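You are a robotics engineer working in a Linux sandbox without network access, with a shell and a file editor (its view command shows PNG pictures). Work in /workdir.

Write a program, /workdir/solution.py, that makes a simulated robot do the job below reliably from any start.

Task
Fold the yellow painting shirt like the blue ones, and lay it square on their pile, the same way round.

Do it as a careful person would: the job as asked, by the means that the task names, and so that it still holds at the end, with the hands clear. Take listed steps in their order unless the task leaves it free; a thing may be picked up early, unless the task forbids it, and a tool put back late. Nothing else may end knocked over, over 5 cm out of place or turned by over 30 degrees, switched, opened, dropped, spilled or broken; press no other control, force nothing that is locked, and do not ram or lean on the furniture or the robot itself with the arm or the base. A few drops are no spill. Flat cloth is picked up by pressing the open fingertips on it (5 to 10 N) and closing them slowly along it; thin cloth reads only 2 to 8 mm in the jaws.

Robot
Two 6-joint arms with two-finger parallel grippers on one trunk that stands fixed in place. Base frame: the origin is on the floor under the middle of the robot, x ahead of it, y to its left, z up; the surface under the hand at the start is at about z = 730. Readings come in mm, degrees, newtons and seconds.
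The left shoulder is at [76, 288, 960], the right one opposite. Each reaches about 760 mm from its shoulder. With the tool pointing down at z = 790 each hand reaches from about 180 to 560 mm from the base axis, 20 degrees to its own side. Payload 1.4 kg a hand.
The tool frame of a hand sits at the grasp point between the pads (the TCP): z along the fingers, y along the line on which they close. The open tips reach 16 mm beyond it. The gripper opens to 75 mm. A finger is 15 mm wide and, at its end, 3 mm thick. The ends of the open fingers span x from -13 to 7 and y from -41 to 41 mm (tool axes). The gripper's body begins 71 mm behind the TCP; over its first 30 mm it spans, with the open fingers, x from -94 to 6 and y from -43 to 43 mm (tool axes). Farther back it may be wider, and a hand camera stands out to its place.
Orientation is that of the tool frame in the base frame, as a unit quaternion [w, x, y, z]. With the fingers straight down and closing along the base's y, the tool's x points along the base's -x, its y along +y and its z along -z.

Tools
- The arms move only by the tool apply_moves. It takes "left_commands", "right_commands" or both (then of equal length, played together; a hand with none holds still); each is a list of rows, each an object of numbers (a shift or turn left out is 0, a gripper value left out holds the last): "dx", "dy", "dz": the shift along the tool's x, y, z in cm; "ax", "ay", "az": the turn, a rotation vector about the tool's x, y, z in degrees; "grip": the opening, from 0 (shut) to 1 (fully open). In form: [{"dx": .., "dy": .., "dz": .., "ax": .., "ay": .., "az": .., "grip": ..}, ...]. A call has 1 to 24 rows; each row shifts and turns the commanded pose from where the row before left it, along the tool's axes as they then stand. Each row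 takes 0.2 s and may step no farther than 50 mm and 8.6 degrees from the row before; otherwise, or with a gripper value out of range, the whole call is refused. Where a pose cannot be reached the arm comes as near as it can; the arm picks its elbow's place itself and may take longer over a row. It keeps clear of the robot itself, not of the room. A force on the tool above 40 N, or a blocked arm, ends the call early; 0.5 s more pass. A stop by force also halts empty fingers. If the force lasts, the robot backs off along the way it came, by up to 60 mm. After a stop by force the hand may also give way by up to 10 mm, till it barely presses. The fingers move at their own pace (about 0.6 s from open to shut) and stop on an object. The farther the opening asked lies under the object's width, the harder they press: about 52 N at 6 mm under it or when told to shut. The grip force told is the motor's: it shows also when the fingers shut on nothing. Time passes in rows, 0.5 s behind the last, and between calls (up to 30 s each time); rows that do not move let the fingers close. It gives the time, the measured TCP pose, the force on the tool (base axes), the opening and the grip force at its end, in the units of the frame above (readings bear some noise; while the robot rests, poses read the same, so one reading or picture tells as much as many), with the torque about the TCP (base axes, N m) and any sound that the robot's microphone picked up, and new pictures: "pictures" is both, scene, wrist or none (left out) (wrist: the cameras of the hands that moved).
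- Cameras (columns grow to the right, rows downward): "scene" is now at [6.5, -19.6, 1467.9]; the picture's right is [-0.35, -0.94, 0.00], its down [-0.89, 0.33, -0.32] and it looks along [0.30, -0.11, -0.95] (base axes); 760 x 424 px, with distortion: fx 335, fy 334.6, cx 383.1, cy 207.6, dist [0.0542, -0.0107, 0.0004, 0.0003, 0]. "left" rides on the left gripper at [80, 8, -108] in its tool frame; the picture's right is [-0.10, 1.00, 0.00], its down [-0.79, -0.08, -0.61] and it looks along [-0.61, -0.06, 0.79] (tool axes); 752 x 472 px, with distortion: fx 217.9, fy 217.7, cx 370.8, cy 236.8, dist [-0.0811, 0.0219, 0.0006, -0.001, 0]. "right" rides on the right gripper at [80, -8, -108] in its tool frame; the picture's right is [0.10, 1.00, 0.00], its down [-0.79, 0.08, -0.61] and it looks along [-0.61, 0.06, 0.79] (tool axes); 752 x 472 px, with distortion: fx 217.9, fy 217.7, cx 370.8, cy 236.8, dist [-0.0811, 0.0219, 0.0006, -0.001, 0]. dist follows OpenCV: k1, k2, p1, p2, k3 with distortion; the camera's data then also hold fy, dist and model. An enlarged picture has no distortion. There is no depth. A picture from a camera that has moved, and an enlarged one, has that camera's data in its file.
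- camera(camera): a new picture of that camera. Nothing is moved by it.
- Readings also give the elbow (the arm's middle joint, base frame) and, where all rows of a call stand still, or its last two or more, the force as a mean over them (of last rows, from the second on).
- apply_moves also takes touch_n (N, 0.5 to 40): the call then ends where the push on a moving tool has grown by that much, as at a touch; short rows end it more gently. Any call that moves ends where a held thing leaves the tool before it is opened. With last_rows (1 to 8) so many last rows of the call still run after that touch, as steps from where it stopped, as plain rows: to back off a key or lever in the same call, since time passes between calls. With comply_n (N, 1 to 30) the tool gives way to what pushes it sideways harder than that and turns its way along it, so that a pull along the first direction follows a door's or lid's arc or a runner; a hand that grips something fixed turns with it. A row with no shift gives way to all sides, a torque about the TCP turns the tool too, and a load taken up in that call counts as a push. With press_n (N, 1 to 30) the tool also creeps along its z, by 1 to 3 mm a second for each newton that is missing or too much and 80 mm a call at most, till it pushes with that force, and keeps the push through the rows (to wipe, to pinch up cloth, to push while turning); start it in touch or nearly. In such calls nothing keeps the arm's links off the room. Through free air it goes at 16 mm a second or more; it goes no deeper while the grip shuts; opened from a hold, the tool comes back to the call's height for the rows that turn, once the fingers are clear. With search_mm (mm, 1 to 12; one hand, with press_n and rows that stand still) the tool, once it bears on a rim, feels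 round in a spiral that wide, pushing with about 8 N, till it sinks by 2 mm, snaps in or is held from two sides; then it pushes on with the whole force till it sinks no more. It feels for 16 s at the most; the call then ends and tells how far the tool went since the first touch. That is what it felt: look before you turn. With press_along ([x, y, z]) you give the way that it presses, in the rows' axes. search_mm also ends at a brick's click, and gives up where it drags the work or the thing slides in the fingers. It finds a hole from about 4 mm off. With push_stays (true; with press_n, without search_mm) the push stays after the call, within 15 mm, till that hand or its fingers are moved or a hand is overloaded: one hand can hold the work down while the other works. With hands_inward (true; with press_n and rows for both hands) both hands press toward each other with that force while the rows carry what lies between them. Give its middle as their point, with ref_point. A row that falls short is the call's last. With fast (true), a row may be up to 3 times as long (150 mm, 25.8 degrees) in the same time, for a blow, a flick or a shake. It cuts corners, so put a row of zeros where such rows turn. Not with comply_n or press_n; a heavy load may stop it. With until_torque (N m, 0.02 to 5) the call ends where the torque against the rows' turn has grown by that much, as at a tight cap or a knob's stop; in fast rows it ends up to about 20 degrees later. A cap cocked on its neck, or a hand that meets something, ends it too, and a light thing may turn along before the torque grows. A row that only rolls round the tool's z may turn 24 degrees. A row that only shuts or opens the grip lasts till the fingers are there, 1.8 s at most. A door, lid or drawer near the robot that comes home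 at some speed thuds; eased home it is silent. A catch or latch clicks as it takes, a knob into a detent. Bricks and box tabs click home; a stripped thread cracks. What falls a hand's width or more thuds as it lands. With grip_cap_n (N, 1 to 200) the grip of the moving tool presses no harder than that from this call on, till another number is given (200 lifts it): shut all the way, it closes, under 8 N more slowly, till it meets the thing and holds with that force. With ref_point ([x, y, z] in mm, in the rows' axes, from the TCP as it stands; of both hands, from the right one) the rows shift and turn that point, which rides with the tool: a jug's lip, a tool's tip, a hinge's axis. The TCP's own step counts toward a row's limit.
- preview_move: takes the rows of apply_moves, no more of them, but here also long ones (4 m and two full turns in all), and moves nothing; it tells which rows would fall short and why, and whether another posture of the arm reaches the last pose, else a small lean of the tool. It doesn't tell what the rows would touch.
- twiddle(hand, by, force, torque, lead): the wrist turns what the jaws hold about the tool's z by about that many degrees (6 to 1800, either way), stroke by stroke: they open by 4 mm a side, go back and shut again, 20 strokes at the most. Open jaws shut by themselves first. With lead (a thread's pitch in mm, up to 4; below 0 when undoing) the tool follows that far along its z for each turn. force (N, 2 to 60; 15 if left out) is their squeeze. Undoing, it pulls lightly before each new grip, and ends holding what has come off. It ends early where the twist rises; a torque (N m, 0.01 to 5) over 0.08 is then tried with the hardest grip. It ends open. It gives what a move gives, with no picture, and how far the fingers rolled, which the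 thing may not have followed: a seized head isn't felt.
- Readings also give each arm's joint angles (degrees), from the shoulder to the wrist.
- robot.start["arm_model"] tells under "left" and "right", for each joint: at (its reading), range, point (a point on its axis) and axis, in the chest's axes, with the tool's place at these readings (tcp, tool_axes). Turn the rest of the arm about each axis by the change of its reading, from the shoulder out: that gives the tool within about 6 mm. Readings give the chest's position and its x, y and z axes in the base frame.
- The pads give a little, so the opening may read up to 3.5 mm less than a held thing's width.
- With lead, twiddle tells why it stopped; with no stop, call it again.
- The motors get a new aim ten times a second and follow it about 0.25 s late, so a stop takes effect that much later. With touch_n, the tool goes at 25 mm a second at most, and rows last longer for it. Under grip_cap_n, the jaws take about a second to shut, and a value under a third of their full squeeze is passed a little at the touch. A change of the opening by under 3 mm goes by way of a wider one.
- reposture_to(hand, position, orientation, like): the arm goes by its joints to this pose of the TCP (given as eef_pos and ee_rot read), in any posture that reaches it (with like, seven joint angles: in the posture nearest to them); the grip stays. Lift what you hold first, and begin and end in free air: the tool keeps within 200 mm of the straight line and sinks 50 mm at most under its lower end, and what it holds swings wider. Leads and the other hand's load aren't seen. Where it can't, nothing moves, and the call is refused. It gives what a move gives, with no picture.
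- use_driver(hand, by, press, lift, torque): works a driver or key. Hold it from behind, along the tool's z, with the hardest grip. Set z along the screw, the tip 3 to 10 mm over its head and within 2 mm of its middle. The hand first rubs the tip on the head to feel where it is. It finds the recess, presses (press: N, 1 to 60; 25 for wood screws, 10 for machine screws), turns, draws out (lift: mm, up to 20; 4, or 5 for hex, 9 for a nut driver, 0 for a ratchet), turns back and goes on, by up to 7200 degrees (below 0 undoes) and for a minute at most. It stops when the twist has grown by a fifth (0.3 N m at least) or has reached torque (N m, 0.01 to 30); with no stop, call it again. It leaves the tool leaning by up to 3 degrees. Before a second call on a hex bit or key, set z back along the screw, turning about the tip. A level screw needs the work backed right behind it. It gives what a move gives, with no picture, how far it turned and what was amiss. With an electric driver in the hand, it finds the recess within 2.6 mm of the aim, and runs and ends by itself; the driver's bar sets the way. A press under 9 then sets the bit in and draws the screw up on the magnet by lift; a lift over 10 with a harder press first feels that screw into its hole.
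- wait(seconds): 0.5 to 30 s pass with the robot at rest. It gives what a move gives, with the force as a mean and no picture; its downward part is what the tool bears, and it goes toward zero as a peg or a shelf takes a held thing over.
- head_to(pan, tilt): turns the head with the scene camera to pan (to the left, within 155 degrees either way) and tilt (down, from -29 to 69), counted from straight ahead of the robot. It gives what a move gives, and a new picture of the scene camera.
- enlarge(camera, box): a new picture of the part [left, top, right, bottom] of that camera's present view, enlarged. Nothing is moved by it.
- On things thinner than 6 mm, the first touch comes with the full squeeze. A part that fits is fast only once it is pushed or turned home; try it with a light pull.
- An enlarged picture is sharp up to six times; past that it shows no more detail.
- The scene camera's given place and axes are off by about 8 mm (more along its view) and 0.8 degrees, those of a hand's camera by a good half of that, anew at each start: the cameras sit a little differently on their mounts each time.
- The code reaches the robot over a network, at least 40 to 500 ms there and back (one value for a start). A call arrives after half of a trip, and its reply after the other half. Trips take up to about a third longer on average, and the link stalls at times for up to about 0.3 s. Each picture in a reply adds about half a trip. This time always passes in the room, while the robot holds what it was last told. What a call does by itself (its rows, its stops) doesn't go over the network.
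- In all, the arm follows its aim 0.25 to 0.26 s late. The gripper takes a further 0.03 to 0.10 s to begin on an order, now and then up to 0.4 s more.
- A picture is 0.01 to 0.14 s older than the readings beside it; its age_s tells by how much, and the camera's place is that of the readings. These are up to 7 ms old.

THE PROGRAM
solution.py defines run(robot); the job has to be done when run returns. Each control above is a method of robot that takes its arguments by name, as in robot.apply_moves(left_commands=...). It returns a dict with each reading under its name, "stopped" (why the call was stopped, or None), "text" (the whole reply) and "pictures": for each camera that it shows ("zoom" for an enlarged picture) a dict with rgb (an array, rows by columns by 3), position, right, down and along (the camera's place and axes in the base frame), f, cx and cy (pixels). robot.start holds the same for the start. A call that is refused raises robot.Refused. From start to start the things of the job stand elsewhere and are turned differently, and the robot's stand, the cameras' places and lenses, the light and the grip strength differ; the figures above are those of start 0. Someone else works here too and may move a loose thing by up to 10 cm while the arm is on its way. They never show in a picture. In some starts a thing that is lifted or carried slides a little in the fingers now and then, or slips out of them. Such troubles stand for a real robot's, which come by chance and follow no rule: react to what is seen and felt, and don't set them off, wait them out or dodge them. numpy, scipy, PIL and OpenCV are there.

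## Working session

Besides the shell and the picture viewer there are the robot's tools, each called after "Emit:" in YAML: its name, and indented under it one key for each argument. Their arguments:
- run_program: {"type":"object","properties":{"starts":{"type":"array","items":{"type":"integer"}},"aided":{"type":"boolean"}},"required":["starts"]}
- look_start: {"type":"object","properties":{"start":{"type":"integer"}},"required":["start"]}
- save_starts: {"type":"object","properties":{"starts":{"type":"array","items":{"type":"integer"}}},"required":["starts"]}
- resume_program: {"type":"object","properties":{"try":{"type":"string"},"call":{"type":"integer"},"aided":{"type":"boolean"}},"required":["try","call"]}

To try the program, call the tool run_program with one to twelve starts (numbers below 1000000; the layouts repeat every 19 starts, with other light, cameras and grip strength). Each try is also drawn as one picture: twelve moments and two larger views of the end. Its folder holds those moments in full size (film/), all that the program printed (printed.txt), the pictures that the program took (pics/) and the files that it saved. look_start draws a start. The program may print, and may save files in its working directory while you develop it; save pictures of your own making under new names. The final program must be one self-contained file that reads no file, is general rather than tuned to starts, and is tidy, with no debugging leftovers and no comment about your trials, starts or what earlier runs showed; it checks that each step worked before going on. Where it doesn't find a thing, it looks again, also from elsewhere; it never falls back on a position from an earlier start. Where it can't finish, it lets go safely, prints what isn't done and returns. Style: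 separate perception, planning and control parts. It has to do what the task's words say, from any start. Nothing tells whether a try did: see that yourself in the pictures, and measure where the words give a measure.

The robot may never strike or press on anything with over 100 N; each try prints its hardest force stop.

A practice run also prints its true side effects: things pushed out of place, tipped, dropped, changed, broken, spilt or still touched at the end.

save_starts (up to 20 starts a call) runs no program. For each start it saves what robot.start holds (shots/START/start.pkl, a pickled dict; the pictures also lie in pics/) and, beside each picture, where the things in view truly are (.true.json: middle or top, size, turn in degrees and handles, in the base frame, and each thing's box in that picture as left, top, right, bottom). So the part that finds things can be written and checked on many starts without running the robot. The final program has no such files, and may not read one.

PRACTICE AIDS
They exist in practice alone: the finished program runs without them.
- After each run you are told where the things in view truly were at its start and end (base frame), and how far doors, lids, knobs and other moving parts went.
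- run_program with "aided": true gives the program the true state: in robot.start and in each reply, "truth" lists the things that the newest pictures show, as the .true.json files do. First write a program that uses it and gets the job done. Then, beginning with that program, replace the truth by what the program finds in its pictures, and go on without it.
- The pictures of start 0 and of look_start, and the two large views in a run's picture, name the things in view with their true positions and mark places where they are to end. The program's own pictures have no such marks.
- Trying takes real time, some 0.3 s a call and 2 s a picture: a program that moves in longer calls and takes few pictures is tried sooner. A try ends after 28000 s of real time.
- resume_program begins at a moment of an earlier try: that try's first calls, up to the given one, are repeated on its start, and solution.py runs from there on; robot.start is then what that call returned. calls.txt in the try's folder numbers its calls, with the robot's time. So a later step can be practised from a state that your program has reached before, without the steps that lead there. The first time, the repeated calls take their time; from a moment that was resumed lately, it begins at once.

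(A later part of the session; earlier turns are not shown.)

```bash
cd /workdir && sed -n 420,860p dev/final_031.py
```

```text
    across = [np.eye(3) - np.outer(ray, ray) for ray in view.rays(seen)]
    shift = np.linalg.solve(sum(across) + 0.02 * np.eye(3),
                            sum(a @ (tip - view.position) for a, tip in zip(across, tips)))
    return read.axes.T @ shift if np.linalg.norm(shift) < 22 else None


# How far a hand may be from where it is thought to be: along x, y and z, and turned about them.
FIRST_DOUBT = np.array([30, 30, 14, 6, 6, 6])
FLAT_DOUBT = np.array([15, 15, 5, 1.5, 1.5, 1.5])
THICK_DOUBT = np.array([15, 15, 2, 0.5, 0.5, 1.5])


def locate_hand(view, guess, shape, balls, doubt):
    """The true pose of a hand, from where its camera sees a known shape; and the share that fits."""
    edges = view.colour_edges(shape.hue)
    if not edges:
        return guess, 0.0
    pixels = np.vstack(edges)[::2]
    rays = view.rays(pixels)
    ground = hit_level(view.position, rays, shape.heights[0])
    usable = ((pixels > 3).all(1) & (pixels < np.array(view.rgb.shape[1::-1]) - 4).all(1)
              & (rays[:, 2] < -0.25) & (shape.beyond(ground) < 140)
              & ~hidden(view.position, np.c_[ground, np.full(len(ground), shape.heights[0])], balls))
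    rays = rays[usable]
    if len(rays) < 60:
        return guess, 0.0
    weights = np.minimum(1, 1.3 * -rays[:, 2]) ** 1.5
    grain = 2 if shape.flat else 4

    def misfit(x):
        turn = Rotation.from_rotvec(x[3:], degrees=True).as_matrix()
        return weights * shape.miss(guess.tip + x[:3] + turn @ (view.position - guess.tip), rays @ turn.T)

    def softened(x, softness):
        misses = misfit(x)
        return np.r_[misses / np.sqrt((softness ** 2 + misses ** 2) * len(misses) / 60), x / doubt]

    shifts = [np.array([dx, dy, 0, 0, 0, 0.0]) for dx in range(-108, 109, 12) for dy in range(-108, 109, 12)]
    fits = []
    for x in [np.zeros(6)] + sorted(shifts, key=lambda x: (softened(x, 8) ** 2).sum())[:3]:
        for softness in (4 * grain, 2 * grain, grain):
            fit = least_squares(softened, x + 0.01, args=(softness,), x_scale=doubt / 4, max_nfev=25)
            x = fit.x
        fits.append(fit)
    x = min(fits, key=lambda fit: fit.cost).x
    true = Pose(guess.tip + x[:3], Rotation.from_rotvec(x[3:], degrees=True).as_matrix() @ guess.axes)
    return true, float(np.mean(abs(misfit(x)) < 2 * grain))


# ======================================================================================
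# Planning: the arms
# ======================================================================================

ARM_BASE = {LEFT: np.array([60.0, 300, 960]), RIGHT: np.array([60.0, -300, 960])}
UPPER_ARM, FOREARM, FOREARM_CRANK = 264.0, np.hypot(245, 60), np.arctan2(60, 245)
JOINT_STIFFNESS = np.array([90e3, 90e3, 90e3, 25e3, 25e3, 25e3])  # N mm per radian
UP = np.array([0, 0, 1.0])

# Balls that cover the gripper's body, the wrist and the camera (tool axes), and the radii along the arm.
TOOL_BALLS = np.array([[-12, 28, -86, 20], [-12, -28, -86, 20], [-76, 28, -86, 20], [-76, -28, -86, 20],
                       [-44, 0, -125, 28], [-44, 0, -166, 30], [35, 0, -115, 12], [87, 0, -117, 27]], float)
RADII = np.r_[TOOL_BALLS[:, 3], 40, 55, 42, 30, 32, 46, 26, 28]

# The leans a hand may choose from: toward its yaw, and to the left of that.
LEANS = np.array([(a, b) for a in range(-44, 85, 4) for b in range(-56, 57, 4) if np.hypot(a - 18, b) <= 67], float)
LEFTMOST_Y = 480
TURN_STRIDE = 7.5   # the most that a row turns


@dataclass
class Key:
    """A place for the fingertips. The hand is turned by yaw and would like its tips to lean so."""
    tip: np.ndarray
    yaw: float
    lean: np.ndarray = field(default_factory=lambda: np.zeros(2))
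    firmness: float = 1.0
    level: bool = False

    def shifted(self, shift):
        return replace(self, tip=self.tip + shift)

    def raised(self, height):
        return self.shifted(height * UP)

    def toward(self, other, share):
        return Key(self.tip + share * (other.tip - self.tip), self.yaw + share * (other.yaw - self.yaw),
                   self.lean + share * (other.lean - self.lean), min(self.firmness, other.firmness))


PARKED = {LEFT: Key(at((270, 360), 965), 0), RIGHT: Key(at((160, -540), 965), -60)}
OVERLOOKING = {LEFT: Key(at((350, 110), 880), 0), RIGHT: Key(at((350, -110), 880), 0)}


def tool_axes(yaw, leans):
    """Fingers down and turned by yaw, then with their tips leant by each of the leans."""
    upright = Rotation.from_euler("z", yaw, degrees=True).as_matrix() @ np.diag([-1.0, 1, -1])
    return Rotation.from_rotvec(np.asarray(leans) @ [[0, -1, 0], [1, 0, 0]], degrees=True).as_matrix() @ upright


def key_of(pose):
    fingers = pose.axes[:, 2]
    lean = fingers[:2] * np.degrees(np.arccos(min(1, -fingers[2]))) / max(np.hypot(*fingers[:2]), 1e-9)
    turned = tool_axes(0, lean).T @ pose.axes
    return Key(pose.tip, heading_of((turned[0, 0], -turned[1, 0])), lean)


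class Postures:
    """How an arm stands with its tips at one point, for each of several tool orientations."""

    def __init__(self, hand, tip, axes):
        axes = axes.reshape(-1, 3, 3)
        base, fingers, tcp = ARM_BASE[hand], axes[:, :, 2], tip - axes @ TIP_IN_TOOL
        wrist = tcp - 166.3 * fingers - 44 * axes[:, :, 0]
        radius = np.linalg.norm((wrist - base)[:, :2], axis=1, keepdims=True)
        ahead = (wrist - base) * [1, 1, 0] / radius
        across = np.cross(UP, ahead)

        def dot(a, b):
            return (a * b).sum(1, keepdims=True)

        pitch = np.arctan2(-fingers[:, 2:], dot(fingers, ahead))
        wrist_axis = ahead * np.sin(pitch) + UP * np.cos(pitch)
        out, up = radius - 20 - 74 * np.cos(pitch), (wrist - base)[:, 2:] + 74 * np.sin(pitch)
        span = np.clip(np.hypot(out, up), 20, UPPER_ARM + FOREARM - 0.01)
        lift = np.arctan2(out, up) - np.arccos((UPPER_ARM ** 2 + span ** 2 - FOREARM ** 2) / (2 * UPPER_ARM * span))
        bend = np.arccos((span ** 2 - UPPER_ARM ** 2 - FOREARM ** 2) / (2 * UPPER_ARM * FOREARM))
        angles = np.degrees(np.hstack([
            lift, bend + FOREARM_CRANK, pitch - lift - bend - FOREARM_CRANK + np.pi / 2,
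            np.arcsin(np.clip(dot(fingers, across), -1, 1)),
            np.arctan2(dot(axes[:, :, 1], wrist_axis), -dot(axes[:, :, 0], wrist_axis))]))
        stretch = (np.degrees(bend) - 16) / 2 - abs(np.hypot(out, up) - span) / 3
        self.margin = np.hstack([angles - [-88, 2, -88, -88, -118], [118, 175, 88, 88, 118] - angles, stretch]).min(1)

        shoulder = base + 20 * ahead
        elbow = shoulder + UPPER_ARM * (ahead * np.sin(lift) + UP * np.cos(lift))
        knuckle = shoulder + ahead * out + UP * up
        forearm = [elbow + share * (knuckle - elbow) for share in np.linspace(0, 1, 5)]
        self.joint_points = np.stack([base + 0 * wrist, shoulder, elbow, knuckle, wrist, wrist], 1)
        self.joint_axes = np.stack([UP + 0 * wrist, across, across, across, wrist_axis, fingers], 1)
        self.balls = np.concatenate([
            tcp[:, None] + TOOL_BALLS[:, :3] @ axes.transpose(0, 2, 1),
            np.stack([(shoulder + elbow) / 2, *forearm, wrist + 60 * wrist_axis,
                      (wrist + knuckle) / 2 + 70 * wrist_axis], 1)], 1)


SIGHTING_NOISE = (1, 1, 1.5, 0.5, 0.5, 0.4)


class HandError:
    """Why a hand is not where it reads: offsets in its six joints, and a shift of the whole arm."""

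    def __init__(self, hand):
        self.hand = hand
        self.causes = np.array([0, 0.4, 0.3, 0.5, 0, 0, 0, 0, 0])
        self.spread = np.diag([1.1, 0.6, 0.6, 2.5, 2, 3, 14, 14, 3]) ** 2
        self.camera = None   # how far its camera sits from the stated place
        self.known = False

    def effects(self, pose):
        """How each cause shifts the fingertips and turns the tool."""
        arm = Postures(self.hand, pose.tip, pose.axes)
        levers = np.radians(np.cross(arm.joint_axes, pose.tip.reshape(-1, 1, 3) - arm.joint_points))
        return np.hstack([np.dstack([levers, arm.joint_axes]), np.tile(np.eye(3, 6), (len(levers), 1, 1))])

    @staticmethod
    def displaced(pose, error):
        turn = Rotation.from_rotvec(error[:, 3:], degrees=True).as_matrix()
        return Pose(np.squeeze(pose.tip + error[:, :3]), np.squeeze(turn @ pose.axes))

    def as_true(self, read):
        return self.displaced(read, self.causes @ self.effects(read))

    def as_read(self, true):
        nearly = self.displaced(true, -self.causes @ self.effects(true))
        return self.displaced(true, -self.causes @ self.effects(nearly))

    def learn(self, read, true):
        """Weigh a sighting against what is known. The shift may differ a little from place to place."""
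        effects, spread = self.effects(read)[0], self.spread + np.diag([0] * 6 + [4, 4, 2])
        gain = spread @ effects @ np.linalg.inv(effects.T @ spread @ effects + np.diag(SIGHTING_NOISE) ** 2)
        self.causes = self.causes + gain @ (true.less(read) - self.causes @ effects)
        self.spread, self.known = spread - gain @ effects.T @ spread, True


@dataclass
class Room:
    """What is known that bears on the hands' ways."""
    errors: dict
    pile: Rectangle = None

    def resting(self, place):
        """Where cloth rests at this place: on the table, or on the pile."""
        return at(place, PILE_TOP if self.pile.beyond(place) < 10 else CLOTH_Z)


def pushing(hand, pose, force):
    """The pose to ask for so that the soft arm stands at this pose and pushes down with this force."""
    arm = Postures(hand, pose.tip, pose.axes)
    levers = np.cross(arm.joint_axes[0], pose.tip - arm.joint_points[0])
    turns = -force * levers[:, 2] / JOINT_STIFFNESS
    return Pose(pose.tip + turns @ levers, Rotation.from_rotvec(turns @ arm.joint_axes[0]).as_matrix() @ pose.axes)


def sight_blockers(hand, pose, opening, own_camera):
    """Balls round the parts of an arm that may stand in a camera's view."""
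    parts = np.array([(x, side * (opening / 2 + y), z, radius) for side in (1, -1) for x, y, z, radius in
                      ((-3, 2, 8, 13), (-3, 3, -8, 16), (-3, 6, -26, 21), (-3, 8, -48, 26),
                       (-20, 25 - opening / 2, -86, 38))] + [(-44, 0, -130, 42)], float)
    gripper = np.c_[pose.tcp + parts[:, :3] @ pose.axes.T, parts[:, 3]]
    if own_camera:
        return gripper
    return np.vstack([gripper, np.c_[Postures(hand, pose.tip, pose.axes).balls[0], RADII]]) + [0, 0, 0, 15]


def crowding(room, wanted, scale):
    return 100 * (np.maximum(wanted - room, 0) / scale) ** 2


class Choices:
    """The ways in which a hand can stand at a key, and what each costs."""

    def __init__(self, hand, key, room):
        own_axes = Frame(np.zeros(2), key.yaw).axes
        self.leans = LEANS @ own_axes
        if key.level:
            self.leans = self.leans[LEANS[:, 1] == 0] + (key.lean @ own_axes[1]) * own_axes[1]
        true, pile = Pose(key.tip, tool_axes(key.yaw, self.leans)), room.pile
        read = room.errors[hand].as_read(true)
        arm = Postures(hand, true.tip, true.axes)
        self.balls = balls = arm.balls
        off_plate = np.linalg.norm(balls - np.clip(balls, PLATE[0] * [1, 1, 0], PLATE[1]), axis=2)
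        off_table = balls[..., 2] - TABLE_Z
        if pile is not None:
            beside = np.maximum(abs(pile.to_own(balls[..., :2])) - [pile.length / 2, pile.width / 2], 0)
            off_table = np.minimum(off_table, np.hypot(np.linalg.norm(beside, axis=2), balls[..., 2] - PILE_TOP))
        self.costs = (crowding(np.minimum(arm.margin, Postures(hand, read.tip, read.axes).margin), 12, 2)
                      + crowding((off_plate - RADII).min(1), 28, 4) + crowding((off_table - RADII).min(1), 22, 4)
                      + crowding(LEFTMOST_Y - (balls[..., 1] + RADII).max(1), 20, 10)
                      + 0.2 * key.firmness * ((self.leans - key.lean) ** 2).sum(1))


def arms_crowding(balls, other_balls):
    """What it costs that each of several postures comes near one of the other arm."""
    gaps = np.linalg.norm(balls[:, :, None] - other_balls, axis=3) - RADII[:, None] - RADII
    return crowding(gaps.min((1, 2)), 36, 6)


def easiest_pair(options, room):
    """Of (key, extra cost) options for each hand, the two that go best together; and their cost."""
    stances = []
    for hand in BOTH:
        found = []
        for key, extra in options[hand]:
            choice = Choices(hand, key, room)
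            found += [(cost + extra, replace(key, lean=lean), balls)
                      for cost, lean, balls in zip(choice.costs, choice.leans, choice.balls)]
        stances.append(sorted(found, key=lambda stance: stance[0])[:160])
    costs, keys, balls = zip(*stances[0])
    costs, balls = np.array(costs), np.array(balls)
    totals = np.array([costs + cost + 3 * arms_crowding(balls, other) for cost, _, other in stances[1]])
    right, left = np.unravel_index(totals.argmin(), totals.shape)
    return {LEFT: keys[left], RIGHT: stances[1][right][1]}, float(totals.min())


def cheapest_chain(choices, first_lean, other_balls):
    """One choice for each key, so that the hand is at ease, clear of the other arm and turns smoothly."""
    total, before, trail = np.zeros(1), first_lean[None], []
    for choice, other in zip(choices, other_balls):
        ways = total + 0.4 * ((choice.leans[:, None] - before) ** 2).sum(2)
        trail.append(ways.argmin(1))
        total, before = ways.min(1) + choice.costs + arms_crowding(choice.balls, other), choice.leans
    chain = [total.argmin()]
    for back in trail[:0:-1]:
        chain.append(back[chain[-1]])
    return chain[::-1]


def choose_poses(now, keys, room):
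    """For each moving hand its poses: where it is now, then at each of the keys."""
    moving = list(keys[0])
    choices = {hand: [Choices(hand, key[hand], room) for key in keys] for hand in moving}
    balls = {hand: [choice.balls[choice.costs.argmin()] for choice in choices[hand]] if hand in moving
             else [Postures(hand, now[hand].tip, now[hand].axes).balls[0]] * len(keys) for hand in BOTH}
    poses = {}
    for hand in moving * len(moving):
        chain = cheapest_chain(choices[hand], key_of(now[hand]).lean, balls[RIGHT if hand == LEFT else LEFT])
        balls[hand] = [choice.balls[i] for choice, i in zip(choices[hand], chain)]
        poses[hand] = [now[hand]] + [Pose(key[hand].tip, tool_axes(key[hand].yaw, choice.leans[i]))
                                     for key, choice, i in zip(keys, choices[hand], chain)]
    return poses


def plan_route(now, keys, room):
    """Poses close together along the straight lines from key to key."""
    last, dense = {hand: replace(key_of(now[hand]), firmness=np.inf) for hand in keys[0]}, []
    for key in keys:
        parts = 1 + int(max(max(np.linalg.norm(key[hand].tip - last[hand].tip) / 45,
                                abs(key[hand].yaw - last[hand].yaw) / 16) for hand in key))
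        dense += [{hand: last[hand].toward(key[hand], i / parts) for hand in key} for i in range(1, parts)] + [key]
        last = key
    return choose_poses(now, dense, room)


def rows_for(poses, stride):
    """The rows that lead the hands evenly through their poses, at most a stride (mm) in each."""
    turns = {hand: Rotation.from_matrix([pose.axes for pose in way]) for hand, way in poses.items()}
    spans = [np.linalg.norm(np.diff([pose.tip for pose in way], axis=0), axis=1) / stride for way in poses.values()]
    spans += [np.degrees((turn[:-1].inv() * turn[1:]).magnitude()) / TURN_STRIDE for turn in turns.values()]
    clock = np.r_[0, np.cumsum(np.max(spans, 0) + 1e-3)]
    ticks = np.linspace(0, clock[-1], int(np.ceil(clock[-1])) + 1)
    rows = {}
    for hand, way in poses.items():
        turn = Slerp(clock, turns[hand])(ticks)
        tips = np.array([np.interp(ticks, clock, part) for part in np.transpose([pose.tip for pose in way])]).T
        shifts = turn[:-1].inv().apply(np.diff(tips - turn.apply(TIP_IN_TOOL), axis=0)) / 10
        steps = np.c_[shifts, (turn[:-1].inv() * turn[1:]).as_rotvec(degrees=True)]
        rows[hand] = [dict(zip(("dx", "dy", "dz", "ax", "ay", "az"), map(float, step))) for step in steps]
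    return rows


# ======================================================================================
# Planning: the folds
# ======================================================================================

TWISTS = range(-40, 41, 8)   # how far the jaws may stand askew to a fold
RELEASE_LEAN = 30


def grip_options(tip, yaw):
    return [(Key(tip, yaw + twist, level=True), twist ** 2) for twist in TWISTS]


HEM_GRIPS, SHOULDER_GRIPS = (26, 36, 46), (399, 389, 379)   # where the hands may take the fold, from the hem
FIRST_FOLD_PLACE = Frame(np.array([585.0, 30]), -97)
LAY_OUT = ((-360, 335), (-290, 258), (-200, 170), (-90, 80), (-30, 35), (0, 14))
CARRY_TWIST = 8


class FirstFold:
    """The shirt is lifted by its right fold line and laid out face down, with that side on top."""

    def __init__(self, shirt, room):
        self.shirt = shirt
        self.strokes = {hand: at(10 * unit(FIRST_FOLD_PLACE.heading + 90), 0) for hand in BOTH}
        self.grips, self.cost = easiest_pair({
            hand: [(Key(at(shirt.to_base((along, -FOLD_LINE)), CLOTH_Z), shirt.heading + twist, level=True),
                    0.3 * twist ** 2 + (along - places[0]) ** 2) for along in places for twist in TWISTS]
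            for hand, places in ((LEFT, HEM_GRIPS), (RIGHT, SHOULDER_GRIPS))}, room)

    def bar(self, middle, height, heading):
        """Both hands with the fold taut between them."""
        half = np.linalg.norm(self.grips[LEFT].tip - self.grips[RIGHT].tip) / 2
        twists = {hand: key.yaw - self.shirt.heading for hand, key in self.grips.items()}
        twists = {LEFT: twists[LEFT] / 2, RIGHT: max(twists[RIGHT] / 2, CARRY_TWIST)}
        nearest = np.interp(height, (220, 320), PLATE[1, 0] + np.array([58, 20]))
        middle = np.maximum(middle, (nearest + half * abs(unit(heading)[0]), -np.inf))
        return {hand: Key(at(middle + end * half * unit(heading), CLOTH_Z + height), heading + twists[hand])
                for hand, end in zip(BOTH, (-1, 1))}

    def lift(self):
        first = np.mean([key.tip[:2] for key in self.grips.values()], 0)
        last = FIRST_FOLD_PLACE.to_base((0, LAY_OUT[0][0]))
        return [self.bar(first + share * (last - first), height,
                         self.shirt.heading + share * (FIRST_FOLD_PLACE.heading - self.shirt.heading))
                for share, height in ((0.08, 58), (0.3, 148), (0.62, 268), (0.95, 368), (1, 368))]

    def lay(self):
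        return [self.bar(FIRST_FOLD_PLACE.to_base((0, distance)), height, FIRST_FOLD_PLACE.heading)
                for distance, height in LAY_OUT]


FLAP_CORNERS = {LEFT: (-1, -1), RIGHT: (0.15, -1)}   # the ways in which hem corner and sleeve tip stand out
FLAP_INSETS = {LEFT: (24, 19), RIGHT: (-5, 31)}
FLAP_YAWS = {LEFT: (0, 0), RIGHT: (180, 160)}   # as they are taken, and as they are set down
FLAP_ENDS = {LEFT: (-76, 12), RIGHT: (-24, 20)}   # where they are set down: across, and how high
FLAP_ARCHES = {LEFT: 26, RIGHT: 80}
FLAP_STROKES = {LEFT: (0, 55), RIGHT: (0, 70)}
FLAP_REACHES = {LEFT: -158, RIGHT: -256}   # where they lie, across, when the cloth is drawn smooth
FLAP_SLACK = 6   # a corner that falls shorter than this is tucked under, and is not carried so far
HEM_WIDTH = 170


class SecondFold:
    """The other side is taken by hem and sleeve and turned over onto the back."""

    def __init__(self, shirt, outline, room):
        self.shirt = shirt
        self.strokes = {hand: at(FLAP_STROKES[hand] @ shirt.axes, 0) for hand in BOTH}
        rim = shirt.to_own(outline)
        self.places = {hand: rim[(rim @ FLAP_CORNERS[hand]).argmax()] + FLAP_INSETS[hand] for hand in BOTH}
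        self.grips, _ = easiest_pair({
            hand: grip_options(at(shirt.to_base(place), CLOTH_Z), shirt.heading + FLAP_YAWS[hand][0])
            for hand, place in self.places.items()}, room)

    def turned(self, hand, angle):
        along, (last, height) = self.places[hand][0], FLAP_ENDS[hand]
        first = FLAP_REACHES[hand] + FLAP_INSETS[hand][1]
        last -= np.clip(self.places[hand][1] - first - FLAP_SLACK, 0, 25)
        share = (1 - unit(angle)[0]) / 2
        place = self.shirt.to_base((along, first + share * (last - first)))
        yaw = self.grips[hand].yaw + share * (FLAP_YAWS[hand][1] - FLAP_YAWS[hand][0])
        return Key(at(place, CLOTH_Z + height + FLAP_ARCHES[hand] * unit(angle)[1]), yaw,
                   -RELEASE_LEAN * share * self.shirt.axes[1])

    def lay(self):
        return [{hand: self.turned(hand, angle) for hand in BOTH} for angle in range(0, 181, 15)]

    def drawn_to_width(self, left_tip, seen):
        """Where the hands end so that the hem, as it is now seen, gets its width."""
        last, across = self.lay()[-1], at(self.shirt.axes[1], 0)
        too_wide = 8 if seen is None else np.clip(np.ptp(seen.sides) - HEM_WIDTH, 0, 28)
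        last[LEFT] = last[LEFT].shifted(((left_tip - last[LEFT].tip) @ across + 2 * too_wide) * across)
        return last


SIDES = {LEFT: -1, RIGHT: 1}   # of the strip, which lies with its collar to the robot's right
COLLAR_INSETS = {LEFT: (-36, 1), RIGHT: (-36, 17)}   # from the collar's points to the grips
SHOULDER_YAWS = {LEFT: (85, 95), RIGHT: (125, 95)}   # as the shoulders are taken, and as they are laid down
SHOULDER_STROKES = {LEFT: (-45, -8), RIGHT: (-50, 8)}
SHOULDER_MARGINS = {LEFT: 22, RIGHT: 17}   # the least cloth round a grip
SHOULDER_SPREAD = 5
PACKET_END_Y = 110   # the strip is first drawn along till its hem is here, in reach of both hands
DRAW_SLACK = 27
# The way over: from the hem, how high, and the share of the hands' turn. The hem is sighted after the second.
CROSS_WAY = ((230, 130, 0.3), (120, 124, 0.7), (62, 85, 1), (-19, 28, 1))
CROSS_LEAN = 40
CROSS_BIAS = -16   # across, from the lower half to the upper, which shifts back as the packet is towed


class CrossFold:
    """The strip is taken by its shoulders and its upper half turned over onto the lower."""

    def __init__(self, strip, shape, room):
        self.hem = hem = Frame(strip.to_base((-strip.length / 2, 0)), strip.heading)
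        self.strokes = {hand: at(SHOULDER_STROKES[hand] @ hem.axes, 0) for hand in BOTH}
        self.drawn = max(0, hem.origin[1] - PACKET_END_Y)
        self.drawn_hem = Frame(hem.to_base((self.drawn, 0)), hem.heading)
        self.rim = rim = hem.to_own(shape.outline)
        self.places = {}
        for hand, side in SIDES.items():
            half = rim[side * rim[:, 1] > 30]
```

```bash
cd /workdir && sed -n 860,1320p dev/final_031.py; cat dev/build.sh; cat dev/var.py; cmp solution.py dev/final_031.py && echo same
```

```text
            half = rim[side * rim[:, 1] > 30]
            collar_point = half[half[:, 0] > half[:, 0].max() - 2].mean(0)
            inward = collar_point + COLLAR_INSETS[hand] - np.outer(range(30), (0, side))
            self.places[hand] = inward[np.argmax(shape.beyond(hem.to_base(inward)) < -SHOULDER_MARGINS[hand])]
        self.grips, _ = easiest_pair({
            hand: grip_options(at(hem.to_base(place), CLOTH_Z + 2), hem.heading + SHOULDER_YAWS[hand][0])
            for hand, place in self.places.items()}, room)

    def turned(self, hand, along, height, share):
        (first, last), grip = SHOULDER_YAWS[hand], self.grips[hand]
        place = self.hem.to_base((along, self.places[hand][1] + SIDES[hand] * SHOULDER_SPREAD))
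        return Key(at(place, CLOTH_Z + height), grip.yaw + share * (last - first),
                   grip.lean + share * CROSS_LEAN * self.hem.axes[0])

    def over(self, along, height, share):
        """Both hands on the way over, so that the collar stays square to the strip."""
        middle = np.mean([place[0] for place in self.places.values()])
        return {hand: self.turned(hand, self.drawn + along + middle - place[0], height, share)
                for hand, place in self.places.items()}

    def draw(self):
        along = [{hand: self.turned(hand, place[0] + farther, height, 0) for hand, place in self.places.items()}
                 for farther, height in ((0, 45), (self.drawn - DRAW_SLACK, 110))]
        return along + [self.over(*place) for place in CROSS_WAY[:2]]

    def lay(self, seen):
        """The rest of the way, to the middle of the hem as it is now seen."""
        sides, chest = side_edges(self.rim, *HEM_STRETCH), side_edges(self.rim, *CHEST_STRETCH)
        strayed = np.zeros(2) if seen is None else np.clip((seen.end, seen.sides[0] - sides[0]), -30, 30)
        shift = at((strayed + (0, sides.mean() - chest.mean() + CROSS_BIAS)) @ self.hem.axes, 0)
        return [{hand: key.shifted(shift) for hand, key in self.over(*place).items()} for place in CROSS_WAY[2:]]


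SPINE_INSET = (20, 22)   # from the packet's fold and from its sides
SPINE_YAWS = {LEFT: -110, RIGHT: -42}
TOW_LEANS = {LEFT: (15, -27), RIGHT: (20, 0)}
TOW_SPREAD = 4   # how far each hand draws the fold taut
TOW_STROKES = {LEFT: (-9, 4), RIGHT: (-9, -8)}
PLACE_BIAS = (11, -7)   # from the pile's middle to the packet's, which settles toward the hands when let go
# The left hand's way in to its last place: beyond it, to its left, how high, and the packet's turn.
TOW_CURVE = ((95, 58, 100, 60), (82, 34, 102, 45), (68, 17, 102, 30), (53, 6, 98, 15), (38, 0, 90, 0), (20, 0, 78, 0))
END_HEIGHT = 68
TRAILS_SHORT = 8   # how far the packet lies short of its place at the end of that way


class Tow:
    """The packet is taken by its fold, drawn low over the table and in a curve up onto the pile."""

    def __init__(self, packet, room):
        self.packet = packet
        self.places = {hand: np.array([SPINE_INSET[0] - packet.length / 2, side * (SPINE_INSET[1] - packet.width / 2)])
                       for hand, side in SIDES.items()}
        self.grips, _ = easiest_pair({
            hand: grip_options(room.resting(packet.to_base(place)) + 5 * UP, packet.heading + SPINE_YAWS[hand])
            for hand, place in self.places.items()}, room)
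        self.places = {hand: place - (0, SIDES[hand] * TOW_SPREAD) for hand, place in self.places.items()}
        self.strokes = {hand: at(TOW_STROKES[hand] @ room.pile.axes, 0) for hand in BOTH}

    def hands(self, packet, height):
        """Where the hands are when they hold the packet at this place."""
        turn = Frame(np.zeros(2), packet.heading - self.packet.heading)
        return {hand: Key(at(packet.to_base(self.places[hand]), CLOTH_Z + height), grip.yaw + turn.heading,
                          turn.to_base(grip.lean) + TOW_LEANS[hand] @ packet.axes)
                for hand, grip in self.grips.items()}

    def led_by_left(self, place, height, heading):
        return self.hands(Frame(Frame(place, heading).to_base(-self.places[LEFT]), heading), height)

    def goal(self, pile, short=0):
        """Where the packet is to lie on the pile, or this far short of that."""
        return replace(self.packet, origin=pile.to_base(np.add(PLACE_BIAS, (short, 0))), heading=pile.heading)

    def toward(self, pile):
        """The way to the pile: straight to that part of the curve which lies ahead, then along it."""
        end, first = Frame(self.goal(pile).to_base(self.places[LEFT]), pile.heading), self.grips[LEFT].tip[:2]
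        curve = [(end.to_base(place), height, min(self.packet.heading, end.heading + turn) if turn else end.heading)
                 for *place, height, turn in TOW_CURVE
                 if np.linalg.norm(place) <= max(np.linalg.norm(first - end.origin), TOW_CURVE[-1][0])]
        (entry, _, heading), lowest = curve[0], max(grip.tip[2] for grip in self.grips.values()) - CLOTH_Z + 30
        line = [(first + share * (entry - first), max(height, lowest), heading + rest * (self.packet.heading - heading))
                for share, height, rest in ((0.1, 40, 0.9), (0.55, 88, 0.3))]
        return [self.led_by_left(*place) for place in line + curve]


# ======================================================================================
# Control: the robot
# ======================================================================================

FULL_OPENING, RELEASE_OPENING = 75.0, 28.0
HEAD_TURNS = ((-8, 60), (-25, 62), (12, 56))
TABLE_AREA = ((200, -600), (740, 440))
HOVER = 70
WIGGLE = 0.12


class Rig:
    """The robot: what its hands were last told, what they read, and how far that is from the truth."""

    def __init__(self, robot):
        self.robot, self.reply = robot, robot.start
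        self.told = {hand: self.read(hand) for hand in BOTH}
        self.adrift = set()   # the hands that fell short of what they were told
        self.scene = None
        self.scene_shift = np.zeros(3)
        self.errors = {hand: HandError(hand) for hand in BOTH}
        self.room = Room(self.errors)

    # ---- readings

    def read(self, hand):
        axes = Rotation.from_quat(np.roll(self.reply[hand + "_ee_rot"], -1)).as_matrix()
        return Pose(np.array(self.reply[hand + "_eef_pos"]) + axes @ TIP_IN_TOOL, axes)

    def opening(self, hand):
        return self.reply[hand + "_width"]

    def true(self, hand):
        return self.errors[hand].as_true(self.read(hand))

    def blockers(self, camera="scene"):
        return np.vstack([sight_blockers(hand, self.true(hand), self.opening(hand), hand == camera) for hand in BOTH])

    # ---- looking

    def turn_head(self, pan, tilt):
        self.scene = View(self.robot.head_to(pan=pan, tilt=tilt)["pictures"]["scene"])

    def look(self, points):
        """An enlarged scene picture of the table round these points."""
        (x0, y0), (x1, y1) = np.min(points, 0), np.max(points, 0)
        corners = self.scene.pixels([(x, y, TABLE_Z + 20) for x in (x0, x1) for y in (y0, y1)])
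        size = np.array(self.scene.rgb.shape[1::-1])
        box = np.r_[np.clip(corners.min(0) - 16, 0, size - 40), np.clip(corners.max(0) + 16, 40, size)]
        view = View(self.robot.enlarge(camera="scene", box=[int(edge) for edge in box])["pictures"]["zoom"])
        view.position += self.scene_shift
        return view

    def look_from(self, hand):
        """A picture from a hand's camera, with that camera where it is thought truly to be."""
        view, read, error = View(self.robot.camera(camera=hand)["pictures"][hand]), self.read(hand), self.errors[hand]
        if error.camera is None and self.opening(hand) > 60:
            error.camera = camera_shift(view, read, self.opening(hand))
        if error.camera is not None:
            view.position += read.axes @ error.camera
        true = self.true(hand)
        turn = true.axes @ read.axes.T
        view.position, view.axes = true.tip + turn @ (view.position - read.tip), view.axes @ turn.T
        return view

    def sight(self, hand, shape):
        """Where a hand truly is, told by its camera's view of a shape; None if that does not show."""
        doubt = FIRST_DOUBT if not self.errors[hand].known else FLAT_DOUBT if shape.flat else THICK_DOUBT
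        true, fitting = locate_hand(self.look_from(hand), self.true(hand), shape, self.blockers(hand), doubt)
        return true if fitting > 0.6 else None

    def sees_in_place(self, shape):
        """Whether the hands' cameras find a shape where it is thought to lie. A flat one also corrects the hands."""
        in_place = False
        for hand in BOTH:
            true = self.sight(hand, shape)
            if true is not None and np.linalg.norm(true.less(self.true(hand)) * [1, 1, 0, 0, 0, 3]) < 14:
                in_place = True
                if shape.flat:
                    self.errors[hand].learn(self.read(hand), true)
        return in_place

    # ---- moving

    def play(self, rows):
        """Send rows for one hand or both. Gives None, or why they were stopped."""
        for first in range(0, len(next(iter(rows.values()))), 24):
            commands = {hand + "_commands": part[first:first + 24] for hand, part in rows.items()}
            self.reply = self.robot.apply_moves(**commands)
            self.adrift |= {hand for hand in rows if hand + " hand out of reach" in self.reply["text"]}
            if self.reply["stopped"]:
                self.told.update({hand: self.read(hand) for hand in rows})
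                return self.reply["stopped"]
        return None

    def go_through(self, poses, stride, opening=None, pushes=False):
        """Move through poses as read; each hand's list begins with the pose it was last told."""
        rows = rows_for(poses, stride)
        if opening is not None:
            for part in rows.values():
                part[0]["grip"] = opening / FULL_OPENING
        self.told.update({hand: way[-1] for hand, way in poses.items()})
        hindrance = self.play(rows)
        if hindrance:
            raise Trouble(hindrance)
        if self.adrift and not pushes:
            missed = max(np.linalg.norm(self.told[hand].tip - self.read(hand).tip) for hand in self.adrift)
            self.told.update({hand: self.read(hand) for hand in self.adrift})
            self.adrift = set()
            if missed > 35:
                raise Trouble("a place was out of reach")

    def route(self, keys):
        """The poses to ask for so that the true fingertips pass through keys."""
        ways = plan_route({hand: self.errors[hand].as_true(self.told[hand]) for hand in BOTH}, keys, self.room)
        return {hand: [self.told[hand], *map(self.errors[hand].as_read, way[1:])] for hand, way in ways.items()}

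    def follow(self, keys, stride, opening=None):
        self.go_through(self.route(keys), stride, opening)

    def here(self, hand):
        return key_of(self.errors[hand].as_true(self.told[hand]))

    def travel(self, goal, opening=None):
        """Move empty hands to a key, high over everything on the table."""
        keys = [{hand: self.here(hand).toward(key, share) for hand, key in goal.items()} for share in (0.03, 0.88)]
        nearest = PLATE[1, 0] + 60
        near_plate = min(key.tip[0] for pair in keys for key in pair.values()) < nearest
        least = (nearest, -np.inf, PLATE[1, 2] + 45 if near_plate else PILE_TOP + 90)
        keys = [{hand: replace(key, tip=np.maximum(key.tip, least)) for hand, key in pair.items()} for pair in keys]
        self.follow(keys + [goal], 46, opening)

    def park(self):
        away = {hand: key for hand, key in PARKED.items() if np.linalg.norm(self.here(hand).tip - key.tip) > 25}
        if away:
            self.travel(away)

    def settle(self, keys):
        """Ask for as much more as the soft arms have stayed behind these keys."""
        lags = {hand: np.clip(key.tip - self.true(hand).tip, -15, 15) for hand, key in keys.items()}
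        if max(map(np.linalg.norm, lags.values())) > 5:
            self.go_through({hand: [self.told[hand], replace(self.told[hand], tip=self.told[hand].tip + 0.8 * lag)]
                             for hand, lag in lags.items()}, 10)

    # ---- gripping

    def touch(self, grips, opening):
        """Set the open fingertips lightly on the cloth, making up for the arms' lag. Gives the poses aimed at."""
        ways = self.route([{hand: key.raised(height) for hand, key in grips.items()} for height in (36, 0)])
        aims = {hand: way[-1] for hand, way in ways.items()}
        self.go_through({hand: ways[hand][:-2] + [aim.raised(36), aim.raised(22)] for hand, aim in aims.items()},
                        16, opening)
        aims = {hand: Pose(aim.tip + at(np.clip(aim.tip - self.read(hand).tip, -10, 10), 0), aim.axes)
                for hand, aim in aims.items()}
        self.go_through({hand: [self.told[hand], aim.raised(14), aim, pushing(hand, aim.raised(-3), 3)]
                         for hand, aim in aims.items()}, 11, pushes=True)
        return aims

    def shut(self, aims, opening, force):
        """Push the fingertips on the cloth, close them slowly along it, and take the push off."""
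        resting = {hand: Pose(at(aim.tip, self.read(hand).tip[2]), aim.axes) for hand, aim in aims.items()}
        self.go_through({hand: [self.told[hand], pushing(hand, pose, force)] for hand, pose in resting.items()},
                        12, pushes=True)
        rows = [{"grip": float(grip), "dz": WIGGLE * (-1) ** i}
                for i, grip in enumerate(np.linspace(opening / FULL_OPENING, 0, 5)[1:])]
        if self.play({hand: rows for hand in aims}):
            self.play({hand: [{"grip": 0.0}] for hand in aims})
        with suppress(Trouble):   # cloth that escapes here shows in the opening
            self.go_through({hand: [self.told[hand], aim.raised(12)] for hand, aim in aims.items()}, 25)

    def pinch(self, grips, opening, thinnest):
        """Pinch up cloth at each grip; a hand that got too little tries again, wider and harder."""
        for attempt in range(4):
            wide = opening + 5 * attempt
            self.shut(self.touch(grips, wide), wide, 7 + attempt)
            grips = {hand: key for hand, key in grips.items() if self.opening(hand) < thinnest[hand] - 0.2 * attempt}
            if not grips:
                return
            self.play({hand: [{"grip": wide / FULL_OPENING}] for hand in grips})
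        raise Trouble("the cloth could not be pinched up")

    def carry(self, keys, stride):
        self.follow(keys, stride)
        if min(self.opening(hand) for hand in keys[0]) < 0.5:
            raise Trouble("the cloth slipped out of the fingers")

    def let_go(self, strokes):
        """Open the jaws while they stroke the cloth's edge outward, and draw them off."""
        self.follow([{hand: replace(self.here(hand).shifted(stroke), firmness=10) for hand, stroke in strokes.items()}],
                    max(20, *map(np.linalg.norm, strokes.values())) / 5, RELEASE_OPENING)
        ways_out = {}
        for hand, stroke in strokes.items():
            back = -self.true(hand).axes[:, 2]
            ways_out[hand] = back if back @ stroke > -0.3 * np.linalg.norm(stroke) else UP
        self.follow([{hand: replace(self.here(hand).shifted(back * way + height * UP), firmness=3)
                      for hand, way in ways_out.items()} for back, height in ((22, 4), (35, 22), (45, 60))], 20)

    def put_down(self):
        """Lower what the hands hold till it lies on the table or the pile, and let go of it."""
        holding = {hand: self.here(hand) for hand in BOTH if self.opening(hand) < 20}
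        for key in holding.values():
            place = np.maximum(key.tip[:2], (PLATE[1, 0] + 110, -np.inf))
            key.tip = at(place, min(key.tip[2], self.room.resting(place)[2] + 45))
        if holding:
            with suppress(Trouble):
                self.follow([holding], 20)
            self.play({hand: [{"grip": 0.5}] for hand in holding})
            self.follow([{hand: self.here(hand).raised(70) for hand in holding}], 20)


# ======================================================================================
# Control: the job
# ======================================================================================

# For each stage: how wide the jaws open to pinch, and the least that each hand must then hold.
PINCHES = {OPEN: (40, {LEFT: 2.6, RIGHT: 2.1}), HALF_FOLDED: (40, {LEFT: 1.4, RIGHT: 1.4}),
           STRIP: (38, {LEFT: 2.9, RIGHT: 2.1}), PACKET: (46, {LEFT: 3.4, RIGHT: 3.4})}
MOST_HOLDS = 9


class Job:
    def __init__(self, robot):
        self.rig = Rig(robot)
        self.doubted = None   # a shape that the hands' cameras did not find in its place

    # ---- looking

    def find_pile(self, view):
        """Note where the pile is and which way round it lies, if all of it shows in this view."""
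        rig, seen = self.rig, find_cloth(view, BLUE_HUE, PILE_HEIGHTS)
        blue = seen and find_cloth(rig.look(seen.outline), BLUE_HUE, PILE_HEIGHTS)
        if blue and blue.area > 30e3 and blue.holes:
            rig.room.pile = fit_rectangle(blue, collar_heading(blue))

    def survey(self):
        """Clear the view and find the pile and the shirt, with the head turned elsewhere if need be."""
        rig = self.rig
        rig.park()
        for attempt, (pan, tilt) in enumerate(HEAD_TURNS):
            if attempt or rig.scene is None:
                rig.turn_head(pan, tilt)
            view = rig.look(TABLE_AREA)
            if rig.room.pile is None:
                self.find_pile(view)
            seen = find_cloth(view, YELLOW_HUE, RIM_HEIGHTS[OPEN])
            shirt = seen and rig.room.pile and recognise_shirt(rig.look(seen.outline), rig.blockers(), rig.room.pile)
            if shirt:
                return shirt
        return None

    def calibrate(self, shirt):
        """Correct the scene camera's place by the open shirt's size, and by where the hands see it."""
        rig, camera = self.rig, self.rig.scene
        shift = camera.axes[2] * (camera.position[2] - CLOTH_Z) * (1 / shirt.scale - 1) / camera.axes[2, 2]
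        shirt = self.shift_scene(shift, shirt)
        toward_shirt = (0, shirt.frame.to_base((150, 0))[1] / 2, 0)
        rig.travel({hand: key.shifted(toward_shirt) for hand, key in OVERLOOKING.items()}, FULL_OPENING)
        sightings = {hand: (rig.read(hand), rig.sight(hand, shirt.shape)) for hand in BOTH}
        if any(true is None for _, true in sightings.values()):
            raise Trouble("a hand's camera did not find the shirt")
        again = self.survey()
        if again is None or again.stage != OPEN or np.percentile(shirt.shape.beyond(again.shape.outline), 90) > 5:
            raise Trouble("the shirt was moved")
        for hand, sighting in sightings.items():
            rig.errors[hand].learn(*sighting)
        shift = at(-np.mean([error.causes[6:] for error in rig.errors.values()], 0), 0)
        for error in rig.errors.values():
            error.causes[6:] += shift
        return self.shift_scene(shift, again)

    def shift_scene(self, shift, shirt):
        rig = self.rig
        rig.scene_shift += shift
        shirt.view.position += shift
        rig.room.pile.origin += shift[:2]
        return recognise_shirt(shirt.view, shirt.balls, rig.room.pile) or shirt

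    # ---- the holds

    def take(self, grips, shirt):
        """Pinch the shirt at the grips, unless it is no longer where the last look found it."""
        rig = self.rig
        opening, thinnest = PINCHES[shirt.stage]
        rig.travel({hand: key.raised(HOVER) for hand, key in grips.items()}, opening)
        confirmed = self.doubted is not None and np.percentile(abs(self.doubted.beyond(shirt.shape.outline)), 90) < 4
        if not rig.sees_in_place(shirt.shape) and not confirmed:
            self.doubted = shirt.shape
            raise Trouble("the shirt seems to have been moved")
        rig.pinch(grips, opening, thinnest)

    def fold_first_side(self, shirt):
        rig = self.rig
        if not all(error.known for error in rig.errors.values()):
            shirt = self.calibrate(shirt)
        plan = FirstFold(shirt.frame, rig.room)
        self.take(plan.grips, shirt)
        rig.carry(plan.lift(), 34)
        rig.carry(plan.lay(), 26)
        rig.let_go(plan.strokes)

    def fold_second_side(self, shirt):
        rig = self.rig
        plan = SecondFold(shirt.frame, shirt.shape.outline, rig.room)
        self.take(plan.grips, shirt)
        rig.carry(plan.lay(), 26)
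        last = plan.drawn_to_width(rig.true(LEFT).tip, find_hem(rig.look_from(LEFT), shirt.frame))
        rig.carry([last], 12)
        rig.settle(last)
        rig.let_go(plan.strokes)

    def fold_across(self, shirt):
        rig = self.rig
        plan = CrossFold(shirt.frame, shirt.shape, rig.room)
        self.take(plan.grips, shirt)
        rig.carry(plan.draw(), 26)
        way = plan.lay(find_hem(rig.look_from(LEFT), plan.drawn_hem))
        rig.carry(way, 26)
        rig.settle(way[-1])
        rig.let_go(plan.strokes)

    def stack(self, shirt):
        rig = self.rig
        self.find_pile(rig.look(TABLE_AREA))
        pile, plan = rig.room.pile, Tow(shirt.frame, rig.room)
        self.take(plan.grips, shirt)
        if lies_elsewhere(pile, rig.look(pile.surroundings(100))):
            raise Trouble("the pile was moved")
        way = plan.toward(pile)
        rig.carry(way, 22)
        rig.settle(way[-1])
        self.square_up(plan, pile)
        rig.let_go(plan.strokes)

    def square_up(self, plan, pile):
        """Look how the packet trails, and draw it the last of the way so that it comes to lie square."""
        rig, expected, aim = self.rig, plan.goal(pile, TRAILS_SHORT), plan.goal(pile)
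        view = rig.look(expected.surroundings(50))
        shape = find_cloth(view, YELLOW_HUE, RIM_HEIGHTS[STACKED])
        if shape is not None:
            rim = shape.open_rim(view, rig.blockers())
            off = fit_trailing(expected, rim[expected.to_own(rim)[:, 0] > -50]) * (0.6, 1, 0.7)
            aim = Frame(aim.to_base(-off[:2]), aim.heading - off[2])
        last = plan.hands(aim, END_HEIGHT)
        rig.carry([last], 8)
        rig.settle(last)

    def run(self):
        """Gives None when the shirt lies neatly on the pile, else what is not done."""
        holds = {OPEN: self.fold_first_side, HALF_FOLDED: self.fold_second_side,
                 STRIP: self.fold_across, PACKET: self.stack}
        for _ in range(MOST_HOLDS):
            shirt = self.survey()
            if shirt is None:
                return "the pile or the shirt was not found, or the shirt lies crumpled"
            if shirt.stage == STACKED:
                faults = stacking_faults(shirt, self.rig.room.pile)
                return "the shirt is on the pile, but " + " and ".join(faults) if faults else None
            try:
                holds[shirt.stage](shirt)
            except (Trouble, self.rig.robot.Refused) as trouble:
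                print("Looking again:", trouble)
                self.rig.put_down()
        return f"the shirt is {shirt.stage}, and not on the pile"


def run(robot):
    try:
        undone = Job(robot).run()
    except (Trouble, robot.Refused) as trouble:
        undone = f"the shirt is not on the pile, for the hands could not go on ({trouble})"
    print("Not done: " + undone if undone else "Done: the shirt lies folded on the pile.")
cd /workdir; cat src/a_head.py src/b_perception.py src/c_planning.py src/d_control.py > solution.py
if [ "$1" != final ]; then cat dev/tail.py dev/var.py >> solution.py; fi
_A=dict(COLLAR_INSETS={LEFT:(-41,1),RIGHT:(-39,17)},PINCHES={**PINCHES,STRIP:(44,{LEFT:3.2,RIGHT:2.1})},SHOULDER_MARGINS={LEFT:24,RIGHT:19})
_B=dict(_A,CROSS_WAY=((235,165,0.3),(135,162,0.7),(62,100,1),(-19,28,1)))
_VARIANTS={i:(_A,_B)[i%2] for i in range(19)}
same
```

```bash
cd /workdir && ls runs/032_start405; tail -8 runs/032_start405/calls.txt | cut -c1-900; cat dev/tail.py; cat dev/selfc.py | head -60; grep -l "meet the robot" runs/0{2,3}*/log.txt | tr '\n' ' '
```

```text
calls.txt
film
film.png
log.txt
pics
printed.txt
seen.pkl
solution.py
truth.pkl
87 179.2 s enlarge
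88 181.6 s apply_moves
89 182.5 s apply_moves
90 182.6 s camera
91 182.8 s camera
92 184.2 s apply_moves
93 185.9 s apply_moves
94 190.3 s apply_moves


# ---------------- development wrapper
np.set_printoptions(precision=1,suppress=True,linewidth=200)
_LOG=[]
def _log(*a): _LOG.append(' '.join(map(str,a)))
_HEM=[(174.5,-93.5),(185,96),(240.5,8.5),(258.5,13.5),(209,-4),(258,85.5),(198.5,-24),(189,70.5),(230,50.5),(187.5,108),(219,135.5),(212.5,54),(215,-93),(183,181),(241,28.5),(177.5,41.5),(274,91),(229.5,170),(249,53)]
class _Spy:
    def __init__(s,r): s.r=r;s.start=r.start;s.Refused=r.Refused;s.n=0;s.T=[]
    def __getattr__(s,name):
        def f(**k):
            import sys
            r=getattr(s.r,name)(**k);s.n+=1;fr=sys._getframe(1);tags=[]
            while fr and len(tags)<7: tags.append(fr.f_code.co_name);fr=fr.f_back
            tags=[t for t in tags if t not in('play','go_through','follow','run','<dictcomp>','<genexpr>','<listcomp>','_pr','_l','_s')][:2]
            if name=='apply_moves':
                _log(s.n,'%.0fs'%r['t'],'/'.join(tags),*[f"| {h[0]} {np.round(r[h+'_eef_pos'])} F{np.round(r[h+'_contact_force'])} w{r[h+'_width']}" for h in BOTH if h+'_commands' in k])
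                for l in r['text'].split('\n'):
                    if not l.startswith(('t:','left_','right_','chest','head pan','right joints','left joints','pictures','stops so far')): _log('      >',l[:200])
            if name=='enlarge':
                for t in r.get('truth',[]):
                    if 'yellow' in t['name']: s.T.append((s.n,t,[(u['centre'][:2],u['yaw']) for u in r['truth'] if 'folded' in u['name'] and u['centre'][2]>750]))
            return r
        return f
def _wrap(name,show):
    g=globals()[name]
    def f(*a,**k):
        r=g(*a,**k);_log('    ',name,show(r,*a));return r
    globals()[name]=f
_wrap('locate_hand',lambda r,v,g,*a:'%s %s q%.2f'%(r[0].tip-g.tip,Rotation.from_matrix(r[0].axes@g.axes.T).as_rotvec(degrees=True),r[1]))
_wrap('fit_rectangle',lambda r,s,*a:'%s %s h%.1f %.0fx%.0f'%('Y' if s.hue==YELLOW_HUE else 'B',r.origin,r.heading,r.length,r.width))
_wrap('fit_cut',lambda r,*a:'%s h%.1f s%.3f q%.2f'%(r[0].origin,r[0].heading,r[1],r[2]))
_wrap('camera_shift',lambda r,*a:r)
_survey=Job.survey
_STATE=None
def _s(self,*a):
    global _STATE
    r=self.rig
    if _STATE:
        r.scene_shift=np.array(_STATE[0])
        for h,v in zip(BOTH,_STATE[1]): e=r.errors[h];e.causes,e.camera=map(np.array,v);e.known=True;e.spread=np.diag([.2]*6+[1]*3)**2
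        _STATE=None
    v=_survey(self,*a)
    try: _log('_STATE=',[r.scene_shift.round(1).tolist(),[[e.causes.round(2).tolist(),e.camera.round(1).tolist()] for e in r.errors.values()]])
    except Exception: pass
    if v: _log('SURVEY',r.robot.n,v.stage)
    return v
Job.survey=_s
_lg=Rig.let_go;_PICS=True
def _l(self,*a,**k):
    if _PICS:
        for h in BOTH: self.robot.camera(camera=h)
        _log('HELD',self.robot.n)
    return _lg(self,*a,**k)
Rig.let_go=_l
_pd=Rig.put_down
def _p(self):
    import sys;_log('TROUBLE',sys.exc_info()[1]);return _pd(self)
Rig.put_down=_p
_SEEN=[];_sight=Rig.sight;_lh=locate_hand;_CUR={}
def _sg(self,hand,shape,pressed=None):
    _CUR.update(q=self.reply[hand+'_joint angles'],hand=hand,shape=shape,read=self.read(hand),pressed=pressed);return _sight(self,hand,shape)
def locate_hand(view,guess,shape,balls,doubt):
    r=_lh(view,guess,shape,balls,doubt);v=dict(view.__dict__);v['rgb']=cv2.imencode('.png',view.rgb)[1]
    _SEEN.append(dict(q=_CUR['q'],hand=_CUR['hand'],pressed=_CUR['pressed'],read=(_CUR['read'].tip,_CUR['read'].axes),view=v,guess=(guess.tip,guess.axes),shape=(shape.hue,shape.heights,[shape.outline],shape.holes),balls=balls,doubt=doubt));return r
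Rig.sight=_sg
_pf=Rig.touch
def _pr(self,grips,*a):
    r=_pf(self,grips,*a);_log('     miss',*[(self.true(h).tip-k.tip) for h,k in grips.items()],'elbow',*[self.reply[h+'_joint angles'][3] for h in grips]);return r
Rig.touch=_pr
_wrap('fit_trailing',lambda r,g,rim:'%s n%d %s'%(r,len(rim),(g.origin,round(g.heading,1),round(g.length),round(g.width))))
_wrap('recognise_shirt',lambda r,*a:r and (r.stage,int(r.shape.area)))
_run=run
def run(robot):
    import pickle,traceback
    y=[t for t in robot.start.get('truth',[]) if 'yellow' in t['name']]
    if y:
        lay=int(np.linalg.norm(np.array(_HEM)-np.mean(y[0]['own_corners'][:2],0)[:2],axis=1).argmin());v=_VARIANTS.get(lay,{});globals().update(v);_log('layout',lay)
    spy=_Spy(robot)
    try: _run(spy)
    except Exception: _log(traceback.format_exc());print(traceback.format_exc()[-300:])
    finally:
        if hasattr(robot,'twiddle'): open('log.txt','w').write('\n'.join(_LOG)+'\n');pickle.dump(spy.T,open('truth.pkl','wb'));pickle.dump(_SEEN,open('seen.pkl','wb'))
_wrap('side_edges',lambda r,*a:r)
def _le(r,pile,view):
    b=find_cloth(view,BLUE_HUE,PILE_HEIGHTS)
    return 'none' if b is None else '%s area %d %s'%(r,b.area,np.percentile(pile.beyond(b.outline),(90,100)))
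_wrap('lies_elsewhere',_le)
import pickle,numpy as np,re,collections,sys,types
M=types.ModuleType('sol');sys.modules['sol']=M
exec(''.join(open(f'/workdir/src/{f}.py').read() for f in('a_head','b_perception','c_planning','d_control')),M.__dict__)
import glob
D=sum([pickle.load(open(f,'rb')) for f in glob.glob('/workdir/runs/009*/prev.pkl')+glob.glob('/workdir/runs/011*/prev.pkl')],[]);S=[]
for d in D:
    m={h:float(x) for h,x in re.findall(r'(left|right) hand would fall short: row 2 \(row 2: the arm would meet the other arm; short by ([0-9.]+)',d['text'])}
    if 'row 1' in d['text'] or (not m and 'short' in d['text']): continue
    S.append((d['fam'],bool(m),{h:(d['P'][h][0]+[0,s*m.get(h,0),0],d['P'][h][1]) for h,s in zip(M.BOTH,(1,-1))}))
if __name__=='__main__':
    print(len(S))
    G=collections.defaultdict(list)
    for fam,hit,P in S:
        B=[M.Postures(h,*P[h]).balls[0] for h in M.BOTH];g=np.linalg.norm(B[0][:,None]-B[1],axis=2)-M.RADII-M.RADII[:,None]
        G[fam,tuple(sorted(map(int,np.unravel_index(g.argmin(),g.shape)))),hit].append(g.min())
    for k in sorted(G): print(k,len(G[k]),np.percentile(G[k],[0,25,50,75,100]).round())
runs/021_start61/log.txt runs/028_start158/log.txt runs/032_start405/log.txt 
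```

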